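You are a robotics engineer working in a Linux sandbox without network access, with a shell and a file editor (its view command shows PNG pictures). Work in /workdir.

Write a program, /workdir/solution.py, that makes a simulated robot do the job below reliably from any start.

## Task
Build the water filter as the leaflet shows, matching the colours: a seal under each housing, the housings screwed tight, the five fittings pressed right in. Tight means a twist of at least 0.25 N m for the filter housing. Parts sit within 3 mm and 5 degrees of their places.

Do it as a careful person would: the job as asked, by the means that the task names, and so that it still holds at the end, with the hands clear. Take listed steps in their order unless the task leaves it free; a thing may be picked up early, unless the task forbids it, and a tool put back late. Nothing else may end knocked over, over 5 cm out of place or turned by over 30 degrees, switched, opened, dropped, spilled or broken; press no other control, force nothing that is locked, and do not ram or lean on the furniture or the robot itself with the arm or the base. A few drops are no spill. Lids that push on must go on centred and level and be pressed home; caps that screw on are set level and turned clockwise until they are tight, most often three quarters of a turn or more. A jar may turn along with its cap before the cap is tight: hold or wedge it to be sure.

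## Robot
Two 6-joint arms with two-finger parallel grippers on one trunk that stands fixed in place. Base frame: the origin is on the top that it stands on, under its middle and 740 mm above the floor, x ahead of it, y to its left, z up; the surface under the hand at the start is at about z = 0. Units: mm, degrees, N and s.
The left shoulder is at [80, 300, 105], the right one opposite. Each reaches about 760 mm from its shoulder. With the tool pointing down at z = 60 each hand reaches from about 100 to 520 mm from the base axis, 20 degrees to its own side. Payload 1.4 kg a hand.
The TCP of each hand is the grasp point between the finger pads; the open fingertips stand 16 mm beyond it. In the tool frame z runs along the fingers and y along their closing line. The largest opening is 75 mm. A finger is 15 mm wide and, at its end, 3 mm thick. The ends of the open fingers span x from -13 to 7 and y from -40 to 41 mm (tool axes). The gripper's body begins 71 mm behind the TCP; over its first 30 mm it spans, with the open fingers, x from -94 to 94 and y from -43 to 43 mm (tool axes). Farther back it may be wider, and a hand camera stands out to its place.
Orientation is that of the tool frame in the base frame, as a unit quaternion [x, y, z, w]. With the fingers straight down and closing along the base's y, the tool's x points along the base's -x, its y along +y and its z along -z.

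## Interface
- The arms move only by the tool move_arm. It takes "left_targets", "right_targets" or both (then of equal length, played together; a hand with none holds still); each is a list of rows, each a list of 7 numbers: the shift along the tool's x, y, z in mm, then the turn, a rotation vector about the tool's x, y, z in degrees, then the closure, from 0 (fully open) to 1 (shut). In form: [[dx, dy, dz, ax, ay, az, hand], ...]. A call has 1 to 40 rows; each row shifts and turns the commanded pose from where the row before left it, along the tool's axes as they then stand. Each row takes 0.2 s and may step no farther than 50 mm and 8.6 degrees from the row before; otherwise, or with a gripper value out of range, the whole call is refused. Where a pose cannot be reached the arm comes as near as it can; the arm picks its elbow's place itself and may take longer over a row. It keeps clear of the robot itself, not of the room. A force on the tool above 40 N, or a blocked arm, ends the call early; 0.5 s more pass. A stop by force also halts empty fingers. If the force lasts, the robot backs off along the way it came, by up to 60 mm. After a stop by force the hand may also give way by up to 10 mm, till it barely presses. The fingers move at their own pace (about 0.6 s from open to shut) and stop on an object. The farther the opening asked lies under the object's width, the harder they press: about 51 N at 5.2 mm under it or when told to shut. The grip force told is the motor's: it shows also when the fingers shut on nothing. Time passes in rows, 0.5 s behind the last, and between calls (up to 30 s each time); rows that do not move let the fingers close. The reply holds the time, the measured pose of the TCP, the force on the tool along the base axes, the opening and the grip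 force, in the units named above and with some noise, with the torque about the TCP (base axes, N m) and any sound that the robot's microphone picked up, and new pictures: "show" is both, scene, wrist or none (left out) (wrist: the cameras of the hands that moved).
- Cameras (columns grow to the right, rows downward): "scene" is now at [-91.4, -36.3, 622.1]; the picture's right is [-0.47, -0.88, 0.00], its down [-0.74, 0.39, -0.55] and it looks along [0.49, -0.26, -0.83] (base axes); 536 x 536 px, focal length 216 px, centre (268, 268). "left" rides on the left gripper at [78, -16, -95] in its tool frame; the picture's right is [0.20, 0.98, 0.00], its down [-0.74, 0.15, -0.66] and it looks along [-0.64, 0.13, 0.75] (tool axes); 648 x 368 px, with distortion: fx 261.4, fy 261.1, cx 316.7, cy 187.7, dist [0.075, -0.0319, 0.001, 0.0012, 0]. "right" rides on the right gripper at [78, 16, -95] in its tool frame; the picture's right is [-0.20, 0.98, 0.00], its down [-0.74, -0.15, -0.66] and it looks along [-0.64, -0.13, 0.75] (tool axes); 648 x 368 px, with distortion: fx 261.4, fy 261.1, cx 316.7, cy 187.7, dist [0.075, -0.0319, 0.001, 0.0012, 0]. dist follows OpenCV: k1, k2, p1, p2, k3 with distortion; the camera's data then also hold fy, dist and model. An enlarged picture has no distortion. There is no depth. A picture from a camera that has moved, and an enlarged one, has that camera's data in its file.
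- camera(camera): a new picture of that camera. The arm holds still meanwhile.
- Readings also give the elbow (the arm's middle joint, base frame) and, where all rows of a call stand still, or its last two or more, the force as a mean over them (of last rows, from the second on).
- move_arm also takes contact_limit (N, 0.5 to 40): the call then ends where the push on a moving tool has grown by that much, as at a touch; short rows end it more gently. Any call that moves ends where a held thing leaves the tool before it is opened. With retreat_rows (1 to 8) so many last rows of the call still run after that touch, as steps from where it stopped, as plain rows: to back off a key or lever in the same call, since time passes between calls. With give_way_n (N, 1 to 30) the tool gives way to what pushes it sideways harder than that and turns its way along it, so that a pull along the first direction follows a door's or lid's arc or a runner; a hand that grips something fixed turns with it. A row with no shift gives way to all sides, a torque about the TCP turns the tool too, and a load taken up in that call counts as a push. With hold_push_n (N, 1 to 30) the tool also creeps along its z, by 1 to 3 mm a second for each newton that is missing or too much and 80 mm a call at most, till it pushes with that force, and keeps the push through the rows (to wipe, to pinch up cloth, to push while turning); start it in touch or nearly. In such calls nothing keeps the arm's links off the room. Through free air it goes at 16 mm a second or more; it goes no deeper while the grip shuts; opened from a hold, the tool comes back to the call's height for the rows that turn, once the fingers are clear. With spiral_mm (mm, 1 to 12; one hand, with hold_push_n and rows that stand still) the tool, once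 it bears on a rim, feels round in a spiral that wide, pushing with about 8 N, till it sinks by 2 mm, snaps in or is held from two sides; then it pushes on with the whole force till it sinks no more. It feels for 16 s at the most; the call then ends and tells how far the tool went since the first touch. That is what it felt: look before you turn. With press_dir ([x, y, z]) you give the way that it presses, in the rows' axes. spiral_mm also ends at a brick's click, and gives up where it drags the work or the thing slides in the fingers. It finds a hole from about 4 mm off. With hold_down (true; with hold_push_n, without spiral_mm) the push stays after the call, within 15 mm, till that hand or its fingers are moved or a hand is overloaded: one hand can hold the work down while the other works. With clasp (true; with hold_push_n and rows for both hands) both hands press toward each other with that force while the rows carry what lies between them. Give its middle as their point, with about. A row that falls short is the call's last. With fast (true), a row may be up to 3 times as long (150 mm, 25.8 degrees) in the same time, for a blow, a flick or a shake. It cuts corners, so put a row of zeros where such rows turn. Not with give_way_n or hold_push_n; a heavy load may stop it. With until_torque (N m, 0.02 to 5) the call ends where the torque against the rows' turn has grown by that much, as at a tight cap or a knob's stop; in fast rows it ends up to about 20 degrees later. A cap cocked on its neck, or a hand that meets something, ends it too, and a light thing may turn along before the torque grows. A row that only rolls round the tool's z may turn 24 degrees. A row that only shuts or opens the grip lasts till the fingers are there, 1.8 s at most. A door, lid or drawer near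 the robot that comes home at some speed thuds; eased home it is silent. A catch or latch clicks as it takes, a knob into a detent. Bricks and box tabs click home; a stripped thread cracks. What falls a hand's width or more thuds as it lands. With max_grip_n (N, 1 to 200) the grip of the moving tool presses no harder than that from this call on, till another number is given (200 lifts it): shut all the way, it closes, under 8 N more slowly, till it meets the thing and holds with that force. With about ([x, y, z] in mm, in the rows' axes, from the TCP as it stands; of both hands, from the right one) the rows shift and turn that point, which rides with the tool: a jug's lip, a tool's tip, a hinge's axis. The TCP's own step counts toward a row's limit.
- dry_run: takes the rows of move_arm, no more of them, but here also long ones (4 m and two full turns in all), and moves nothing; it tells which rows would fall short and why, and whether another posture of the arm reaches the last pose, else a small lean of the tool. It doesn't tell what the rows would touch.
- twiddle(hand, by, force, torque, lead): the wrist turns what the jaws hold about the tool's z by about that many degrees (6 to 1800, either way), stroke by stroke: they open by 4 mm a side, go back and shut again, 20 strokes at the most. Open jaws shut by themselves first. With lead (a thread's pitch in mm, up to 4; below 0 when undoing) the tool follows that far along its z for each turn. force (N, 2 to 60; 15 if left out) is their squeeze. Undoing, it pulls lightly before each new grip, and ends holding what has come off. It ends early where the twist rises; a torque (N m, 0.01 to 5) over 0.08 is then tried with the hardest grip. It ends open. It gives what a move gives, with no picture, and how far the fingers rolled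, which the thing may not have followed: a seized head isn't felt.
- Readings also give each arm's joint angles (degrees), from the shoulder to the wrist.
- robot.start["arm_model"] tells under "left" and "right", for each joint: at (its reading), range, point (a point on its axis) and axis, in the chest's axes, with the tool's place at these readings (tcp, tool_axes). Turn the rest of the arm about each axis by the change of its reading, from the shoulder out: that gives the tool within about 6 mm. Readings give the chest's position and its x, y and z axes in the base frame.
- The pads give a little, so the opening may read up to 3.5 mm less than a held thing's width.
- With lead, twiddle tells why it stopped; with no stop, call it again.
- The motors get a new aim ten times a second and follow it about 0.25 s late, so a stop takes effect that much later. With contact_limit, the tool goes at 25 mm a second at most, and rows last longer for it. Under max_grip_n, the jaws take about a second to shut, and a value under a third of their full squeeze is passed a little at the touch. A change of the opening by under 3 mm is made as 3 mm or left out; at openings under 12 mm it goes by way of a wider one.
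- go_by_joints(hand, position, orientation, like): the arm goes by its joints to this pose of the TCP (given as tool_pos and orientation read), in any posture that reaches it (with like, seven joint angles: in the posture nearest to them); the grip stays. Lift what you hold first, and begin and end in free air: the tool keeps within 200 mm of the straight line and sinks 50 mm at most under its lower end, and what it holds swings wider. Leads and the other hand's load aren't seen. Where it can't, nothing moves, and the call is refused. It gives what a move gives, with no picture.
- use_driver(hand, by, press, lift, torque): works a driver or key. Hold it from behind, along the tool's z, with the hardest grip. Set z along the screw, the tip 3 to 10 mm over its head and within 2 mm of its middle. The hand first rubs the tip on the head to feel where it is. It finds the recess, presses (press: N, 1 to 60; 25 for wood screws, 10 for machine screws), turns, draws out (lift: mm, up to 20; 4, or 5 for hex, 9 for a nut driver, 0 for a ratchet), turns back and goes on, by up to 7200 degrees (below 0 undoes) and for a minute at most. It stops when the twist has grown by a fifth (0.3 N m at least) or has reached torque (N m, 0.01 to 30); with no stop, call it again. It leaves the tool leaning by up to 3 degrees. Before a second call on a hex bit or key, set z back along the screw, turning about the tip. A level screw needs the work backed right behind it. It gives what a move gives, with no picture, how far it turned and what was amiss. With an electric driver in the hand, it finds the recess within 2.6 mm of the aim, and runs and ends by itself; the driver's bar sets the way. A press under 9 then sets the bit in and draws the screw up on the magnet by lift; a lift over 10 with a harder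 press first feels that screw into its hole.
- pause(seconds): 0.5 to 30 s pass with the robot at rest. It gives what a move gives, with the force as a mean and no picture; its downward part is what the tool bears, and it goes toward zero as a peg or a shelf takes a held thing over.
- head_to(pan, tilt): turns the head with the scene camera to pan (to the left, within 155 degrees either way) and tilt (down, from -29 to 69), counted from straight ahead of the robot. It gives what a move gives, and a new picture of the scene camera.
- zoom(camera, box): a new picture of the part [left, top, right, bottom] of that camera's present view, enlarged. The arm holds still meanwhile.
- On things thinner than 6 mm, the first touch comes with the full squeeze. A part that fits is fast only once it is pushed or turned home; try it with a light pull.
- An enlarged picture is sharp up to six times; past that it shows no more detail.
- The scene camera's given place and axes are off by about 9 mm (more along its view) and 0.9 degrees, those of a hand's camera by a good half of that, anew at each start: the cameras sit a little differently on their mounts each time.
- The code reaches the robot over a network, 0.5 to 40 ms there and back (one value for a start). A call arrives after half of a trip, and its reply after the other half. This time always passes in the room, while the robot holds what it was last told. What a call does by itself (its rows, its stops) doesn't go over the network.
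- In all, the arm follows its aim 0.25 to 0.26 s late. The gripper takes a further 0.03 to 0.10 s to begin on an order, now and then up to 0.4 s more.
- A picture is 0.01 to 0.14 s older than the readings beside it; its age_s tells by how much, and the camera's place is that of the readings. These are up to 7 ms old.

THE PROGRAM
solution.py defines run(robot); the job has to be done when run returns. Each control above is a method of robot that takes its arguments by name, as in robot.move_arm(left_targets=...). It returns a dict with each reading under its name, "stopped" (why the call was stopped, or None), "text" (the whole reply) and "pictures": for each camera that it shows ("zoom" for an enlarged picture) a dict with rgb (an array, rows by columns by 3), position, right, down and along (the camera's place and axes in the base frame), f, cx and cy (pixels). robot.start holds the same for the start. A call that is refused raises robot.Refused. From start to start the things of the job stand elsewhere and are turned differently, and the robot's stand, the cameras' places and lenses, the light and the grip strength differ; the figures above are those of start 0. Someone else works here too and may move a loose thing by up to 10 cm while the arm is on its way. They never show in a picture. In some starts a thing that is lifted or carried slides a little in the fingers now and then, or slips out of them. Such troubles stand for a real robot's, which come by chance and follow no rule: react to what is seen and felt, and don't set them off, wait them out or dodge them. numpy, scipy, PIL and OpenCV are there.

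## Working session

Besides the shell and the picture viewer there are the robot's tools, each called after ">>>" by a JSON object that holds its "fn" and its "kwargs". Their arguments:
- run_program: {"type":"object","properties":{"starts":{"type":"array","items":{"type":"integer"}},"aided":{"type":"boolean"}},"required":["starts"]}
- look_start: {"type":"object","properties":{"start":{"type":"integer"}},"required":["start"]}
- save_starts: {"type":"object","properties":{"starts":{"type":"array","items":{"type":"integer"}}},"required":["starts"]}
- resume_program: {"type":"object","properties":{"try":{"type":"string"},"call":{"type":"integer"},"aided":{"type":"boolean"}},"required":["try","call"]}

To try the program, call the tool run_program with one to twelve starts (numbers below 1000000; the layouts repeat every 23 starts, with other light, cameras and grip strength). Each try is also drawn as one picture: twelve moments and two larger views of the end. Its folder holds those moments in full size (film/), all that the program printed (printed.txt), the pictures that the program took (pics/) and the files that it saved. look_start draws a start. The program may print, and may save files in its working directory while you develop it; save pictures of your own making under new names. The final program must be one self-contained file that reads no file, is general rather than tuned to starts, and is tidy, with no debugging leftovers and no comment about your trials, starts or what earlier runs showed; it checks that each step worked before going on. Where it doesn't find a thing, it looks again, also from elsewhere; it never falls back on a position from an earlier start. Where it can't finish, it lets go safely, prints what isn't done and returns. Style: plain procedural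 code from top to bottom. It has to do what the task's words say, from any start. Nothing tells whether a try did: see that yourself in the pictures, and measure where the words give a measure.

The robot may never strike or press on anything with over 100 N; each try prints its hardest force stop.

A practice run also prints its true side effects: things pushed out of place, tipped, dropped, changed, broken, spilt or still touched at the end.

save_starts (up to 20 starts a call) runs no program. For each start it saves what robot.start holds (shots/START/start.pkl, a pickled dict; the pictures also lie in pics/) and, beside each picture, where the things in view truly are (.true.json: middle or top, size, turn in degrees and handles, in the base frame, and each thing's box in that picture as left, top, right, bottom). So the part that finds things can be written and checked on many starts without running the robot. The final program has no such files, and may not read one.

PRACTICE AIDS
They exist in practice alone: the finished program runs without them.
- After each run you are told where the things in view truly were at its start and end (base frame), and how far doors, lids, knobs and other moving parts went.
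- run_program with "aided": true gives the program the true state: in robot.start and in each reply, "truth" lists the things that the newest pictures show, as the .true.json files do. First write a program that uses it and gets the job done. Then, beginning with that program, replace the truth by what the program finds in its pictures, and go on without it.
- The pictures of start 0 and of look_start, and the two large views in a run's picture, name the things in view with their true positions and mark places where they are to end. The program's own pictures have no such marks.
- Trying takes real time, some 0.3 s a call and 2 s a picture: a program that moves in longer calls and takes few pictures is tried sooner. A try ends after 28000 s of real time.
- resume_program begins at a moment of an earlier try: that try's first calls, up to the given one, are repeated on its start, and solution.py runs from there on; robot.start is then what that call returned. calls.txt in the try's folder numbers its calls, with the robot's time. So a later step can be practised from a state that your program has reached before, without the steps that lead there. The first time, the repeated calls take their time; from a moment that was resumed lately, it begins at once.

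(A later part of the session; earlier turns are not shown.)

View /tmp/a.png

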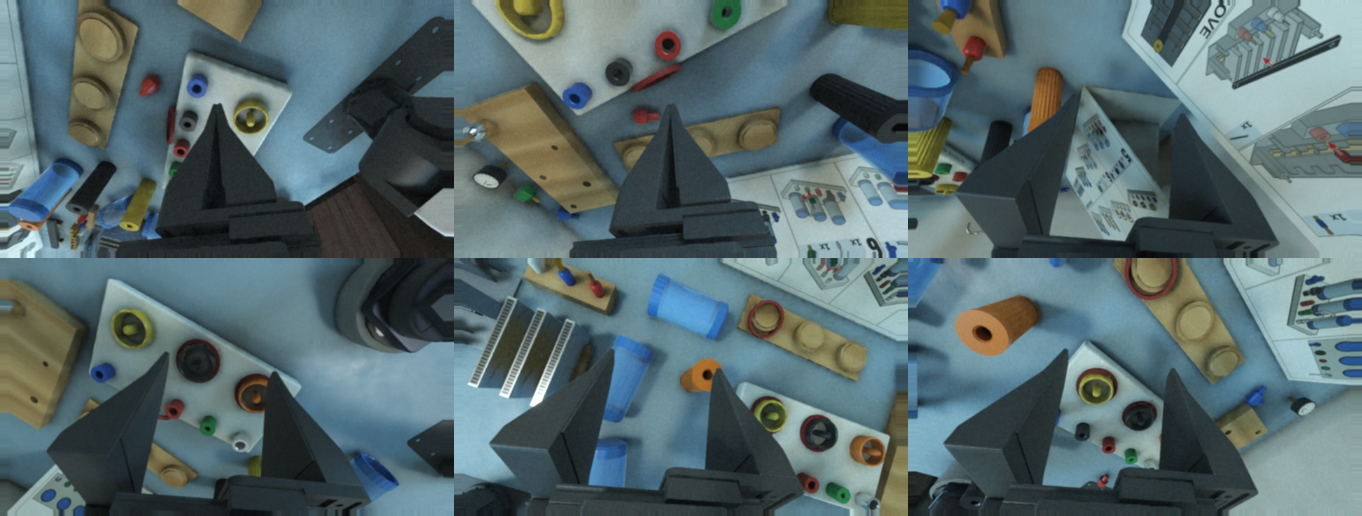

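```bash
cd /workdir && ls && wc -l src/*.py && ls runs | tail -20 && cat build.py
```

```text
build.py
dev
mont.py
pics
runs
shots
solution.py
src
start0
tab.py
   164 src/a_geometry.py
   192 src/b_shapes.py
   229 src/c_vision.py
    93 src/d_body.py
   140 src/e_paths.py
   218 src/f_motion.py
   183 src/g_survey.py
    71 src/h_calibrate.py
   231 src/i_grasps.py
   186 src/j_search.py
   151 src/k_handling.py
   271 src/l_mounting.py
    69 src/z_run.py
  2198 total
036_start17
037_start22
038_start22
039_start22
040_start22
041_start22
042_start22
043_start23
043_start24
043_start25
043_start26
043_start27
043_start28
043_start29
043_start30
043_start31
043_start32
043_start33
043_start34
044_start26
import sys,glob
final='--final' in sys.argv
extra=[a for a in sys.argv[1:] if not a.startswith('--')]
src=''.join(open(f).read() for f in sorted(glob.glob('/workdir/src/*.py')))
if final:
    src=''.join(l for l in src.splitlines(True) if not l.rstrip().endswith('#dbg'))
else:
    src=src.replace('import cv2\n','import os\nos.environ["OMP_NUM_THREADS"]=os.environ["OPENBLAS_NUM_THREADS"]="1"\nimport cv2\n',1)+open('/workdir/dev/debug.py').read()
for f in extra: src+='\n'+open(f).read()
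open('/workdir/solution.py','w').write(src)
compile(src,'solution.py','exec');print(len(src.splitlines()),'lines')
```

```bash
cd /workdir && cat src/a_*.py src/b_*.py src/d_*.py src/e_*.py
```

```text
"""Builds the water filter: seals, cartridges, housings and fittings, in the leaflet's order.

Units are mm, rad and N. A pose is a 4x4 matrix; most helpers also take stacks of them.
"""
from types import SimpleNamespace

import cv2
import numpy as np
from scipy.optimize import least_squares
from scipy.sparse.csgraph import dijkstra
from scipy.spatial.transform import Rotation

DEG = np.pi / 180
UP = np.array([0., 0., 1.])
RNG = np.random.default_rng(0)
now = SimpleNamespace()  # the robot, its arms and what is known of the table


def require(condition, complaint):
    """Breaks off the present attempt unless the condition holds."""
    if not condition:
        raise RuntimeError(complaint)


def attempt(step, *args):
    """Carries out a step and tells whether it went through."""
    try:
        step(*args)
    except (RuntimeError, now.robot.Refused) as setback:
        print('Setback:', setback)
        print('   at', len(now.log), [f.name for f in traceback.extract_tb(setback.__traceback__)][1:-1])  #dbg
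        return False
    return True


# ---------------------------------------------------------------- poses

def unit(v):
    return v / np.maximum(np.linalg.norm(v, axis=-1, keepdims=True), 1e-12)


def size(v):
    return np.linalg.norm(v, axis=-1)


def wrap(angle):
    return (angle + np.pi) % (2 * np.pi) - np.pi


def shift(x, y, z):
    x, y, z = np.broadcast_arrays(x, y, z)
    T = np.zeros(x.shape + (4, 4)) + np.eye(4)
    T[..., 0, 3], T[..., 1, 3], T[..., 2, 3] = x, y, z
    return T


def turn(axis, angle):
    angle = np.asarray(angle, float)
    i, j = (axis + 1) % 3, (axis + 2) % 3
    T = np.zeros(angle.shape + (4, 4)) + np.eye(4)
    T[..., i, i] = T[..., j, j] = np.cos(angle)
    T[..., j, i] = np.sin(angle)
    T[..., i, j] = -T[..., j, i]
    return T


def inv(T):
    S = np.zeros_like(T) + np.eye(4)
    S[..., :3, :3] = np.swapaxes(T[..., :3, :3], -1, -2)
    S[..., :3, 3:] = -S[..., :3, :3] @ T[..., :3, 3:]
    return S


def apply(T, points):
    return np.asarray(points, float) @ T[:3, :3].T + T[:3, 3]


def twist(v):
    """The pose made of a shift v[:3] and a rotation vector v[3:]."""
    v = np.array(v, float)
    T = shift(v[..., 0], v[..., 1], v[..., 2])
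    T[..., :3, :3] = Rotation.from_rotvec(v[..., 3:].reshape(-1, 3)).as_matrix().reshape(v.shape[:-1] + (3, 3))
    return T


def untwist(T):
    w = Rotation.from_matrix(T[..., :3, :3].reshape(-1, 3, 3)).as_rotvec().reshape(T.shape[:-2] + (3,))
    return np.concatenate([T[..., :3, 3], w], -1)


def levelled(T):
    """The nearest pose that stands flat on the table."""
    return shift(T[0, 3], T[1, 3], 0) @ turn(2, np.arctan2(T[1, 0], T[0, 0]))


def raised(T, height):
    return shift(0, 0, height) @ T


def angle_between(a, b):
    return np.arccos(np.clip((a * b).sum(-1), -1, 1))


# ---------------------------------------------------------------- the arms

SIDE = {'right': 1, 'left': -1}
AXES = [2, 1, 1, 1, 2, 0]
LINKS = [shift(0, 0, 0), shift(20, 0, 105), shift(0, 0, 264), shift(245, 0, 60), shift(74, 0, 0), shift(0, 0, 0)]
TOOL = shift(166.3, 0, -44) @ turn(1, 90 * DEG)
LOW = np.radians([-140, -88, -88, -88, -88, -118])
HIGH = np.radians([140, 118, 85, 88, 88, 118])
MASSES = [(1, 1.5, (0, 0, 130)), (2, 1., (120, 0, 50)), (3, .45, (50, 0, 30)), (4, .4, (20, 0, 0)), (5, .7, (80, 0, -20))]
PARK = np.radians([0, -30, -20, 50, 0, 0])


def frames(hand, q):
    """The frames of the six joints and of the tool."""
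    T, out = shift(60, -300 * SIDE[hand], 0), []
    for i in range(6):
        T = T @ LINKS[i] @ turn(AXES[i], q[..., i])
        out.append(T)
    return out + [T @ TOOL]


def forward(hand, q):
    return frames(hand, q)[6]


def inverse(hand, T):
    """Joint angles for tool poses, and the room left to the nearest limit (below 0: out of reach)."""
    x, y, z = T[..., :3, 0], T[..., :3, 1], T[..., :3, 2]
    wrist = T[..., :3, 3] - 166.3 * z - 44 * x - [60, -300 * SIDE[hand], 105]
    q1 = np.arctan2(wrist[..., 1], wrist[..., 0])
    c, s = np.cos(q1), np.sin(q1)
    q5 = np.arcsin(np.clip(z[..., 1] * c - z[..., 0] * s, -1, 1))
    pitch = np.arctan2(-z[..., 2], z[..., 0] * c + z[..., 1] * s)
    radius = size(wrist[..., :2])
    out, high = radius - 20 - 74 * np.cos(pitch), wrist[..., 2] + 74 * np.sin(pitch)
    span, fore = np.hypot(out, high), np.hypot(245, 60)
    at_shoulder = (264 ** 2 + span ** 2 - fore ** 2) / (2 * 264 * span)
    at_elbow = (264 ** 2 + fore ** 2 - span ** 2) / (2 * 264 * fore)
    q2 = np.arctan2(out, high) - np.arccos(np.clip(at_shoulder, -1, 1))
    q3 = np.pi / 2 - np.arccos(np.clip(at_elbow, -1, 1)) + np.arctan2(60, 245)
    top = np.stack([np.sin(pitch) * c, np.sin(pitch) * s, np.cos(pitch)], -1)
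    q6 = np.arctan2((y * top).sum(-1), -(x * top).sum(-1))
    q = np.stack([q1, q2, q3, wrap(pitch - q2 - q3), q5, q6], -1)
    room = np.minimum(np.minimum(q - LOW, HIGH - q).min(-1), (radius - 50) / 300)
    return q, np.where(abs(at_shoulder) > 1, -1, np.minimum(room, 78 * DEG - abs(q5)))


def jacobian(hand, q, point):
    """How a point on the tool (m) and the tool's turn (rad) follow each joint; a row for each joint."""
    F = frames(hand, q)
    axes = np.stack([F[i][..., :3, AXES[i]] for i in range(6)], -2)
    arms = np.stack([point - F[i][..., :3, 3] for i in range(6)], -2)
    return np.concatenate([np.cross(axes, arms) / 1000, axes], -1)


def gravity_load(hand, q):
    """The torque of the arm's own weight on each joint, in N m."""
    F, load = frames(hand, q), np.zeros(q.shape)
    for link, mass, centre in MASSES:
        load[..., :link + 1] -= 9.81 * mass * jacobian(hand, q, F[link][..., :3, :] @ (*centre, 1))[..., :link + 1, 2]
    return load


# ---------------------------------------------------------------- the things of the job

# Colours as log(R/G), log(B/G) and a range of log brightness, all counted from the table's.
TINTS = {'table': (0, 0, -.62, .6), 'white': (.17, -.15, -.3, 2), 'black': (.1, -.05, -4, -.7),
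         'red': (.85, -.17, -2, 2), 'orange': (.68, -.74, -2, 2), 'yellow': (.24, -.86, -2, 2),
         'wood': (.39, -.49, -2, 2), 'green': (-.42, -.55, -2, 2), 'blue': (-.27, .36, -2, 2),
         'clear': (-.16, .17, -.5, 2)}
COLOURS = list(TINTS) + ['brass', 'grey', 'hole', 'chrome']
CHROME = COLOURS.index('chrome')
LOOKS_LIKE = {'brass': dict(wood=1, yellow=1, orange=1), 'clear': dict(blue=1), 'blue': dict(clear=.4),
              'yellow': dict(wood=.5), 'orange': dict(wood=.5), 'grey': dict.fromkeys(TINTS, 1),
              'hole': dict(wood=1, black=1)}
MATCH = np.array([[LOOKS_LIKE.get(colour, {}).get(tint, tint == colour) for tint in TINTS] for colour in COLOURS], 'f')


def quads(rings, colour):
    faces = np.stack([rings[:-1, :-1], rings[:-1, 1:], rings[1:, 1:], rings[1:, :-1]], 2).reshape(-1, 4, 3)
    return faces, np.full(len(faces), COLOURS.index(colour))


def lathe(profile, colour, T=np.eye(4), sides=24):
    r, z = np.array(profile, float).T[..., None]
    a = np.linspace(0, 2 * np.pi, sides + 1)
    return quads(apply(T, np.stack([r * np.cos(a), r * np.sin(a), z + 0 * a], -1)), colour)


def block(low, high, colour):
    square = [(1, 0), (1, 1), (0, 1), (0, 0), (1, 0)]
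    rings = np.array([[(.5, .5, 0)] * 5, [(*s, 0) for s in square], [(*s, 1) for s in square], [(.5, .5, 1)] * 5])
    return quads(low + rings * np.subtract(high, low), colour)


def slab(low, high, r, colour):
    """A block with its edges rounded to the radius r."""
    k = np.r_[:16, 0]
    a, (x0, y0, z0), (x1, y1, z1) = (k - k // 4) * np.pi / 6, np.add(low, r), np.subtract(high, r)
    corners = np.array([(x1, y1), (x0, y1), (x0, y0), (x1, y0)])[k // 4]
    rings = [np.c_[corners + r * np.cos(b) * np.c_[np.cos(a), np.sin(a)], 0 * a + z + r * np.sin(b)]
             for z, first in ((z0, -90), (z1, 0)) for b in np.radians([first, first + 30, first + 60, first + 90])]
    return quads(np.array(rings + [rings[-1] * UP]), colour)


def tube(path, radius, colour):
    """A pipe along a path in the y-z plane."""
    steps = unit(np.diff(path, axis=0))
    side = np.cross(unit(np.r_[steps[:1], steps[1:] + steps[:-1], steps[-1:]]), [1, 0, 0])
    a = np.linspace(0, 2 * np.pi, 17)[:, None]
    rings = path[:, None] + radius * (np.cos(a) * [1, 0, 0] + np.sin(a) * side[:, None])
    return quads(np.r_[0 * rings[:1] + path[0], rings, 0 * rings[:1] + path[-1]], colour)


def mesh(*pieces):
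    """Faces with their normals and colours, and the edges between them."""
    faces, colour = (np.concatenate(x) for x in zip(*pieces))
    area = np.cross(faces[:, 2] - faces[:, 0], faces[:, 3] - faces[:, 1]) / 2
    normal = unit(area)
    corners, waiting, shared = np.round(faces * 50 + .123).astype(int), {}, []
    for face in range(len(faces)):
        for k in range(4):
            a, b = corners[face, k].tobytes(), corners[face, (k + 1) % 4].tobytes()
            if a != b and (b, a) in waiting:
                shared.append((face, k, waiting.pop((b, a))))
            else:
                waiting[a, b] = face
    one, k, other = np.array(shared).T
    return dict(faces=faces, normal=normal, area=size(area), colour=colour, rough=.3, enough=.5, one=one, other=other,
                start=faces[one, k], end=faces[one, (k + 1) % 4],
                crease=((normal[one] * normal[other]).sum(1) < .65) & (colour[one] != CHROME) | (colour[one] != colour[other]))


def can(radius, z0, z1, T=np.eye(4)):
    """A cylinder as an obstacle: its pose and half sizes."""
    return T @ shift(0, 0, (z0 + z1) / 2), np.array([radius, (z1 - z0) / 2])


def box(low, high):
    return shift(*np.add(low, high) / 2), np.subtract(high, low) / 2


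def stem(radius):
    return [(0, 0), (radius - .8, 0), (radius, .8), (radius, 15)]


def across(width, heights, depths, spins=(0,), aside=0, spare=15, leans=(*range(-120, 121, 10), -45, 45), cost=0):
    """Grips across a thing's axis, which lies that deep beyond the TCP: tool pose, width, opening and cost."""
    return [(turn(2, spin * DEG) @ shift(0, aside, height) @ turn(1, (180 + lean) * DEG) @ shift(0, 0, -depth),
             width, min(width + spare, 75), cost + .06 * depth)
            for spin in spins for height in heights for depth in depths for lean in leans]


def shape(pieces, solids, keys, anchor, least, grain, rests, grips=(), is_round=True):
    """A kind of thing. Its z axis points up when it is mounted, from its lowest point.

    It is sought as a patch of a key colour, of at least that area, round its anchor, in steps of grain.
    rests are the ways it can lie, as (tilt, spin) in degrees; it is laid down in one of the first two.
    """
    m = mesh(*pieces)
    points = np.concatenate([m['start'] + k / 6 * (m['end'] - m['start']) for k in range(7)])
    poses = [turn(1, tilt * DEG) @ turn(2, spin * DEG) for tilt, spin in rests]
    m.update(solids=solids, keys=[COLOURS.index(key) for key in keys.split()], anchor=np.array(anchor, float),
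             least=least, grain=grain, grips=grips, round=is_round, centre=np.array([0, 0, points[:, 2].max() / 2]),
             reach=size(np.ptp(points, axis=0)) / 2, dots=points[np.unique(points // 12, axis=0, return_index=True)[1]],
             fine=points[np.unique(points // 4, axis=0, return_index=True)[1]],
             rests=[raised(T, -apply(T, points)[:, 2].min()) for T in poses])
    return m


def cartridge(colour):
    profile = [(5.6, 0), (18.1, 0), (18.1, 8), (17.6, 8.1), (17.6, 86.9), (18.1, 87), (18.1, 95), (5.6, 95), (5.6, 0)]
    return shape([lathe(profile, colour, sides=32)], [can(18, 0, 95)], colour, (0, 0, 60), 600, 5, [(0, 0), (90, 0)],
                 across(36, (50,), (0,), spare=20) + across(36, (66, 82), (0,), spare=20, cost=.3))


NECKS = {colour: shift(87 * (k - 1), 30.5, 0) for k, colour in enumerate(['yellow', 'black', 'orange'])}
SOCKETS = {name: (shift(54 * (k - 2), -45.45, 0), colour, bore) for k, (name, colour, bore) in enumerate(
    [('elbow', 'blue', 5.05), ('gauge', 'black', 4.65), ('bung', 'red', 6.), ('knob', 'green', 3.75), ('spout', 'grey', 6.9)])}
DECK, NECK_TOP, SPIGOT_TOP, SOCKET_TOP, RACK_TOP = 30., 44.8, 53., 47.8, 24.
RACK_HOLES = [(-84.3, -30.2, 7.), (-30, 25, 4.), (15, -29.5, 4.7), (50, 25, 6.3), (95, -29.5, 5.3)]
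NOZZLE = shift(0, 0, 31) @ turn(0, 90 * DEG)
BEND = np.linspace(0, np.pi / 2, 7)
SWAN = np.r_[[(0, 0, 40.5)], np.c_[0 * BEND, 26.2 * np.cos(BEND) - 26.2, 105.1 + 26.2 * np.sin(BEND)],
             np.c_[0 * BEND, -45.3 - 14.6 * np.sin(BEND), 116.7 + 14.6 * np.cos(BEND)], [(0, -59.9, 101.3)]]

SHAPES = {
    'base': shape(
        [lathe([(19.5, DECK), (22.7, DECK), (22.7, NECK_TOP), (19.5, NECK_TOP), (19.5, DECK)], colour, T, 32)
         for colour, T in NECKS.items()]
        + [lathe([(4.95, DECK), (4.95, 50), (3, SPIGOT_TOP), (0, SPIGOT_TOP)], colour, T, 16) for colour, T in NECKS.items()]
        + [lathe([(11.45, DECK), (11.45, SOCKET_TOP), (bore, SOCKET_TOP), (bore, DECK)], colour, T)
           for T, colour, bore in SOCKETS.values()],
        [box((-135, -68, 0), (135, 68, DECK))] + [can(22.7, 0, NECK_TOP, T) for T in NECKS.values()]
        + [can(5, 0, SPIGOT_TOP, T) for T in NECKS.values()] + [can(11.5, 0, SOCKET_TOP, T) for T, _, _ in SOCKETS.values()],
        'red', (0, -45.45, 42), 150, 3.5, [], is_round=False),
    'rack': shape(
        [block((-112, -47.3, 0), (112, 47.3, RACK_TOP), 'wood')]
        + [lathe([(r + more, 0), (r * more, 0)], colour, shift(x, y, RACK_TOP), 16)
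           for x, y, r in RACK_HOLES[1:] for more, colour in ((1, 'wood'), (0, 'hole'))],
        [box((-112, -47.3, 0), (112, 47.3, RACK_TOP))], 'wood', (0, 0, RACK_TOP), 7000, 11, [(0, 0)], is_round=False),
    'board': shape([block((-120, -33, 0), (120, 33, 5), 'wood')],
                   [box((-120, -33, 0), (120, 33, 5))] + [can(26, 0, 16, shift(x, 0, 0)) for x in (-87, 0, 87)],
                   'wood', (0, 0, 5), 3000, 11, [(0, 0)], is_round=False),
    'seal': shape(
        [lathe([(26.3 + 2.5 * np.sin(a), 2.5 - 2.6 * np.cos(a)) for a in np.arange(.5, 9) * np.pi / 4], 'red', sides=32)], [can(29, 0, 5)],
        'red', (0, 0, 5), 150, 2.2, [(0, 0)],
        [grip for lean in range(-30, 31, 10) for aside in (26, -26) for grip in across(
            4.7, (2 + abs(lean) / 8.5,), (16,), aside=aside, spare=13, leans=(lean,), cost=abs(lean) / 2.5 - 1)]),
    'yellow': cartridge('yellow'), 'black': cartridge('black'), 'orange': cartridge('orange'),
    'housing': shape(
        [lathe([(24.1, 14), (24.1, 0), (28.4, 0), (28.4, 14), (27.8, 14.1)], 'blue', sides=32),
         lathe([(27.8, 14.1), (27.8, 92)], 'clear', sides=32),
         lathe([(27.8, 92), (27.8, 103), (24.7, 106), (0, 106)], 'blue', sides=32),
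         lathe([(0, 92), (24.1, 92), (24.1, 14)], 'clear', sides=32)],
        [can(28.3, 0, 106)], 'blue', (0, 0, 99), 350, 6, [(0, 0), (90, 0), (180, 0)],
        across(56, (50, 70), (0,), spare=19) + across(56, (36, 90), (0,), spare=19, cost=.5)),
    'elbow': shape(
        [lathe(stem(4.75) + [(8.9, 15), (8.9, 36.6), (5.9, 41), (0, 41)], 'blue'),
< truncated 60 characters >)], 'blue', NOZZLE)],
        [can(4.75, 0, 15), can(9, 15, 41), can(6.3, 0, 24.2, NOZZLE)], 'blue', (0, 0, 29), 120, 2.5, [(90, 0), (90, 180)],
        across(33, (31,), (6, 10, 12.5), (0,), -7.6) + across(33, (31,), (6, 10, 12.5), (180,), 7.6)
        + across(18, (28,), (2, 8), (90, 270)), False),
    'gauge': shape(
        [lathe(stem(4.25) + [(6, 15), (6, 21)], 'brass'), lathe([(6, 21), (17, 21), (17, 37), (15.3, 37)], 'black', sides=32),
         lathe([(15.3, 37), (0, 37)], 'white', sides=32)],
        [can(5, 0, 21), can(17, 21, 37)], 'black white', (0, 0, 27), 100, 2.5, [(0, 0), (90, 0), (58, 0), (180, 0)],
        across(34, (29, 32), (3, 8, 11))),
    'bung': shape(
        [lathe(stem(5.45) + [(10, 15), (10, 29.5), (7.5, 32), (0, 32)], 'red')],
        [can(5.5, 0, 15), can(10.3, 15, 32)], 'red', (0, 0, 22), 100, 2.5, [(90, 0), (0, 0), (72, 0), (180, 0)],
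        across(20.5, (22, 25), (6, 10, 12.5))),
    'knob': shape(
        [lathe(stem(3.3), 'brass'), lathe([(3.3, 15), (8.9, 15), (8.9, 21), (0, 21)], 'green'),
         lathe([(0, 21), (15, 21), (15, 34.3), (12.1, 38), (0, 38)], 'green', sides=6)],
        [can(3.3, 0, 15), can(9, 15, 21), can(15, 21, 38)], 'green', (0, 0, 29), 150, 3,
        [(90, 30), (60, 0), (90, 0), (60, 30), (180, 0)],
        across(28, (28,), (3, 7, 11))),
    'spout': shape(
        [lathe(stem(6.5) + [(10, 15), (10, 36), (6.3, 40.5), (0, 40.5)], 'chrome'), tube(SWAN, 4.7, 'chrome')],
        [can(6.5, 0, 15), can(10, 15, 40), can(5, 34, 115), box((-5, -65, 118), (5, -5, 136)), can(5, 101, 125, shift(0, -60, 0))],
        'chrome', (0, 0, 25), 500, 4, [(93, 0), (93, 180)],
        across(20, (29,), (8,), range(0, 360, 15), spare=22, leans=range(-90, 91, 10))
        + across(20, (27,), (11, 13), (0, 180), spare=22, leans=range(-80, 81, 10), cost=1)
        + [grip for height in (56, 72) for grip in across(9.4, (height,), (3,), range(0, 360, 15), 0, 26, range(-90, 91, 15), height / 6 - 9)]
        + across(9.4, (85, 100), (3,), (90, 270), 0, 26, range(-90, 91, 10), 8), False),
}
SHAPES['base'].update(rests=[np.eye(4)], enough=.18)
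WHOLE_BASE = dict(SHAPES['base'], **mesh(slab((-135, -67.7, 5.5), (135, 68.4, DECK + .3), 4.2, 'grey'),
                                         (SHAPES['base']['faces'], SHAPES['base']['colour'])))
WHOLE_BASE['enough'] = .25
SHAPES['housing']['rough'] = .5
SHAPES['spout']['centre'] = np.array([0, 0, 25.])


# ---------------------------------------------------------------- the robot's body and what it must keep off

# The finger along the tool's z: where its sloping edge lies and how thick it is.
FINGER_Z = np.array([-62, -50, -40, -20, 0, 16.])
FINGER_BACK = np.array([-94, -92, -62, -38, -20, -7.5])
FINGER_THICK = np.array([27, 27, 22, 14, 8, 3.])


def finger_balls():
    balls = []
    for z in (14.5, 10, 4, -3, -11, -20, -31, -43, -53):
        r, back = np.interp(z, FINGER_Z, FINGER_THICK) / 2, np.interp(z, FINGER_Z, FINGER_BACK)
        count = int(np.ceil((7 - back - 2 * r) / max(1.7 * r, 6))) + 1
        balls += [(x, r, z, r) for x in np.linspace(back + r, 7 - r, count)]
    return np.array(balls)


FINGER = finger_balls()
PALM = np.array([(x, y, -73, 13) for x in (-83, -57, -30, -4) for y in (-32, 0, 32)]
                + [(-44, 0, z, 32) for z in (-105, -135, -166)]
                + [(-75, 0, -92, 19), (10, 5, -103, 8), (35, 9, -101, 8), (58, 13, -99, 8), (83, 17, -99, 18)])
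ARM = ([(1, (0, 0, 0), 45)] + [(1, (0, 0, z), 39) for z in (55, 105, 155, 205)] + [(1, (0, 0, 264), 52), (2, (35, 0, 45), 52)]
       + [(2, (x, 0, 60), 35) for x in (95, 145, 195)] + [(2, (245, 0, 60), 44), (3, (35, 0, 45), 36), (3, (74, 0, 60), 42)])
FIXTURES = [can(30, 0, 450, turn(1, -17 * DEG)), can(56, 0, 14), can(42, 0, 50)] + [
    solid for y in (-300, 300) for solid in (box((24, y - 100, 0), (96, y + 100, 8)), can(44, 0, 70, shift(60, y, 0)))]
# The hand and the fixtures as the robot reckons them when it keeps them apart by itself: balls, and rods with their radii.
GUARD = np.array([(x, side * y, z, r) for side in (1, -1) for x, y, z, r in (
    (-4, 40, 10, 13), (-2, 46, -41, 19), (-78, 49, -62, 23), (-72, 10, -87, 31), (-6, 56, -66, 15))]
    + [(-44, 0, -110, 35), (-42, 0, -172, 35), (85, 19, -110, 20)])
RODS = [(can(0, 0, 450, turn(1, -17 * DEG)), 42), (can(0, 0, 0), 65)] + [
    rod for y in (-300, 300) for rod in ((box((60, y - 73, 26), (60, y + 73, 26)), 41), (can(0, 0, 113, shift(60, y, 0)), 48))]


def hand_balls(hand, opening):
    """Balls (x, y, z, radius) that fill the hand, in the tool's frame; the fingers come first."""
    finger = FINGER + [0, opening / 2, 0, 0]
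    return np.r_[finger, finger * [1, -1, 1, 1], PALM * [1, SIDE[hand], 1, 1]]


def body_balls(hand, q, balls):
    """Centres and radii of the given balls on the tool and of the arm's balls, for a stack of postures."""
    F = frames(hand, q)
    arm = np.stack([F[link][..., :3, :] @ (*centre, 1) for link, centre, _ in ARM], -2)
    tool = balls[:, :3] @ np.swapaxes(F[6][..., :3, :3], -1, -2) + F[6][..., None, :3, 3]
    return np.concatenate([tool, arm], -2), np.r_[balls[:, 3], [r for _, _, r in ARM]]


def hand_faces(opening):
    """The hand as its own camera sees it, a little oversize, in the tool's frame."""
    faces = [block((-94, -50, -84), (11, 50, -61), 'black')[0]]
    for side in (1, -1):
        rings = np.array([[(9, -.8, z), (9, t + 2.5, z), (x - 2, t + 2.5, z), (x - 2, -.8, z), (9, -.8, z)]
                          for z, x, t in zip(FINGER_Z + [0, 0, 0, 0, 0, 3], FINGER_BACK, FINGER_THICK)])
        rings = np.r_[rings, 0 * rings[:1] + rings[-1].mean(0)] + [0, opening / 2, 0]
        faces.append(quads(rings * [1, side, 1], 'black')[0][:, ::side])
    return np.concatenate(faces)


def distance(solid, points):
    T, half = solid
    local = (points - T[:3, 3]) @ T[:3, :3]
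    if len(half) == 1:
        return size(local) - half[0]
    if len(half) == 2:
        local = np.stack([size(local[..., :2]), local[..., 2]], -1)
    over = abs(local) - half
    return size(np.maximum(over, 0)) + np.minimum(over.max(-1), 0)


def solids_of(kind, T):
    return [(T @ S, half) for S, half in SHAPES[kind]['solids']]


def cover(p, centres, radii, mask):
    """Marks in mask where balls lie in the picture."""
    ring = np.array([(np.cos(a), np.sin(a)) for a in np.arange(12) * np.pi / 6])
    for centre, r in zip(apply(inv(p['pose']), centres), radii):
        if centre[2] > r + 20:
            across = unit(np.cross(centre, (0, 1, 0)))
            rim = centre + 1.04 * r * ring @ np.array([across, np.cross(unit(centre), across)])
            cv2.fillConvexPoly(mask, np.clip(pixel(p, rim), -9000, 9000).astype(np.int32), 1)


def cover_solids(p, solids, margin, mask):
    a = np.arange(16) * np.pi / 8
    for T, half in solids:
        h = half + margin
        foot = h[0] * np.c_[np.cos(a), np.sin(a)] if len(h) == 2 else h[:2] * [(1, 1), (1, -1), (-1, 1), (-1, -1)]
        corners = apply(inv(p['pose']) @ T, [(x, y, z) for x, y in foot for z in (-h[-1], h[-1])])
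        if corners[:, 2].min() > 20:
            cv2.fillConvexPoly(mask, cv2.convexHull(np.clip(pixel(p, corners), -9000, 9000).astype(np.int32)), 1)


# ---------------------------------------------------------------- keeping clear

CELL = 4.
CELLS = np.stack(np.meshgrid(np.arange(-100, 800, CELL), np.arange(-900, 800, CELL), 0, indexing='ij'), -1)[:, :, 0]
SWEEP = np.array([400, 400, 350, 250, 200, 130])  # how far the hand goes for each radian of a joint
ROOMY = 26
# Ever less choosy ways: the clearance, how fast it is gained from the ends, the length of a leg and how far the legs stray.
WAYS = [((25, 25, 115), (.12, .12, .35), 9000, .3), ((20, 20, 80), (.08, .08, .25), 300, .4), ((18, 18, 50), (.06, .06, .15), 200, .5),
        ((8, 10, 20), (.02, .02, .05), 100, .6), ((8, 10, 20), (.02, .02, .05), 50, 1), ((3, 4, 10), (0, 0, .01), 50, .6)]


def other_hand(hand):
    return 'left' if hand == 'right' else 'right'


def obstacles(hand, but=()):
    """The solids that this arm must keep off: the fixtures, the things on the table and the other, parked arm."""
    other = other_hand(hand)
    centres, radii = body_balls(other, PARK, np.r_[hand_balls(other, 75)[-len(PALM):], [(-15, 0, -25, 55)]])
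    return (FIXTURES + solids_of('base', now.base) + [(shift(*c), np.array([r])) for c, r in zip(centres, radii)]
            + [solid for thing in now.things if thing.pose is not None and not any(thing is it for it in but)
               for solid in solids_of(thing.kind, thing.pose)])


def gaps(centres, radii, solids):
    """The gap from each ball to the room and the solids; gaps over ROOMY are not told apart."""
    points, r = centres.reshape(-1, 3), np.resize(radii, centres.shape[:-1]).ravel()
    x, y, z = points.T.copy()
    gap = np.minimum(y - now.wall - np.clip((150 - x) / 10, 0, 25), ROOMY + r)
    for top, lean, field in now.fields:
        i = np.clip((x - lean * z - CELLS[0, 0, 0]) / CELL + .5, 0, field.shape[0] - 1).astype(int)
        j = np.clip((y - CELLS[0, 0, 1]) / CELL + .5, 0, field.shape[1] - 1).astype(int)
        gap = np.minimum(gap, np.sqrt(field[i, j] ** 2 + np.maximum(z - top, 0) ** 2))
    gap -= r
    low, high = (points - r[:, None]).min(0) - ROOMY, (points + r[:, None]).max(0) + ROOMY
    for T, half in solids:
        extent = abs(T[:3, :3]) @ half[[0, -2 % len(half), -1]]
        if (T[:3, 3] + extent > low).all() and (T[:3, 3] - extent < high).all():
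            near = np.nonzero(abs(z - T[2, 3]) - r < extent[2] + ROOMY)[0]
            for k, along in enumerate((x, y)):
                near = near[abs(along[near] - T[k, 3]) - r[near] < extent[k] + ROOMY]
            gap[near] = np.minimum(gap[near], distance((T, half), points[near]) - r[near])
    return gap.reshape(centres.shape[:-1])


def leeway(hand, q):
    """How far postures are from those that the robot refuses because it would meet itself."""
    centres, radii = body_balls(hand, q - now.arms[hand].model[:6], GUARD * [1, SIDE[hand], 1, 1])
    own, upper = slice(len(GUARD)), slice(len(GUARD), len(GUARD) + 5)
    apart = size(centres[..., own, None, :] - centres[..., None, upper, :]) - radii[own, None] - radii[upper]
    gap = np.min([distance(rod, centres) - radius for rod, radius in RODS], 0) - radii
    return np.minimum(apart.min((-1, -2)), np.delete(gap, upper, -1).min(-1))


def clearance(hand, q, balls, solids):
    """Three columns, for each posture: the gap at the fingertips, the gap elsewhere and the height above the table."""
    centres, radii = body_balls(hand, q, balls)
    keep = np.r_[:len(balls), len(balls) + 2:len(radii)]
    gap, tips = gaps(centres[:, keep], radii[keep], solids), np.r_[balls[:, 2] > -25, np.zeros(len(ARM) - 2, bool)]
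    return np.c_[gap[:, tips].min(1), np.minimum(gap[:, ~tips].min(1), 1.5 * leeway(hand, q) - 6), (centres[..., 2] - radii)[:, keep].min(1)]


def between(a, b, step):
    return a + (b - a) * np.linspace(0, 1, 2 + int(size((b - a) * SWEEP) / step))[1:, None]


def way_out(hand, q, balls, solids):
    """Short steps that lead from the posture q back and up, out of a narrow place."""
    path, gap = [q], clearance(hand, q[None], balls, solids)[0, :2].min()
    while gap < ROOMY - 1 and len(path) < 9:
        here = forward(hand, path[-1])
        poses = raised(here, RNG.uniform(0, 9, 80)) @ twist(RNG.normal([0, 0, -5, 0, 0, 0], [4, 3, 5, .015, .04, .015], (80, 6)))
        steps, room = inverse(hand, poses)
        found = clearance(hand, steps, balls, solids).min(1)
        gain = found + (poses[:, :3, 3] - here[:3, 3]) @ (UP - here[:3, 2]) / 8 + np.minimum(room, 8 * DEG) / DEG
        gain[(room < DEG) | (found < gap - 1)] = -np.inf
        if np.isinf(gain.max()):
            break
        path.append(steps[gain.argmax()])
        gap = found[gain.argmax()]
    return path


def route(hand, start, goal, balls, solids):
    """Postures that lead from start to goal, high and well clear except near the two ends; None if there is no way."""
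    leaving, arriving = way_out(hand, start, balls, solids), way_out(hand, goal, balls, solids)
    ends = start, goal = np.array([leaving[-1], arriving[-1]])
    at_ends = clearance(hand, ends, balls, solids)
    for wanted, slope, stride, scatter in WAYS:
        def free(q):
            away = size((q[:, None] - ends) * SWEEP)[..., None]
            need = np.minimum(wanted, (at_ends - 2 + away * slope).min(1))
            reachable = inverse(hand, forward(hand, q))
            return ((clearance(hand, q, balls, solids) >= need).all(1) & (size(reachable[0] - q) < .01)
                    & (reachable[1] > np.minimum(3 * DEG, away.min((1, 2)) / 2000)))

        share, lift, stray = RNG.random((3, int(900 * scatter), 1))
        nodes = start + np.clip(2.2 * share - .6, 0, 1) * (goal - start)
        nodes += lift * ((PARK - nodes) * [0, 1, 1, 1, .6, 0] + RNG.normal(0, scatter, nodes.shape) * stray)
        nodes = np.r_[ends, nodes[free(nodes)][:300]]
        lengths, checked = size((nodes[:, None] - nodes) * SWEEP), set()
        lengths += lengths ** 2 / stride + 25
        doubt = np.maximum(150 - clearance(hand, nodes, balls, solids)[:, 2], 0) / 2
        for _ in range(100):
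            cost, before = dijkstra(lengths + doubt, indices=1, return_predecessors=True)
            if np.isinf(cost[0]):
                break
            chain = [0]
            while chain[-1] != 1:
                chain.append(before[chain[-1]])
            for a, b in zip(chain, chain[1:]):
                if (a, b) not in checked and not free(between(nodes[a], nodes[b], 14)).all():
                    lengths[a, b] = lengths[b, a] = np.inf
                    doubt[[a, b]] += 80
                    break
                checked.add((a, b))
            else:
                return np.array(leaving[1:] + list(nodes[chain[1:-1]]) + arriving[::-1])
    return None


def viewpoints(hand, spot, near, far, steep, gap):
    """Postures from which the hand's camera sees a spot from above, between two distances, with a gap all round."""
    count = 6000
    around, tilt = RNG.uniform(0, 2 * np.pi, count), np.arccos(RNG.uniform(np.cos(steep), 1, count))
    camera = (shift(*spot) @ turn(2, around) @ turn(1, np.pi - tilt) @ shift(0, 0, -RNG.uniform(near, far, count))
              @ turn(2, RNG.uniform(0, 2 * np.pi, count)) @ turn(0, RNG.uniform(-.25, -.08, count)))
    q, room = inverse(hand, camera @ inv(now.arms[hand].eye))
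    q = q[room > 8 * DEG][:400]
    if len(q):
        balls = carried(hand) + [0, 0, 0, max(gap - 20, 0)]
        q = q[clearance(hand, q, balls, obstacles(hand)).min(1) > min(gap, 20)]
    if len(q):
        rays = (forward(hand, q) @ now.arms[hand].eye)[:, None, :3, 3] - spot
        sights = spot + unit(rays) * np.arange(45, near, 15)[:, None]
        solids = [solid for solid in obstacles(hand) if distance(solid, np.array(spot)) > 0]
        q = q[gaps(sights, np.full(sights.shape[1], 8.), solids).min(1) > 0]
    return q
```

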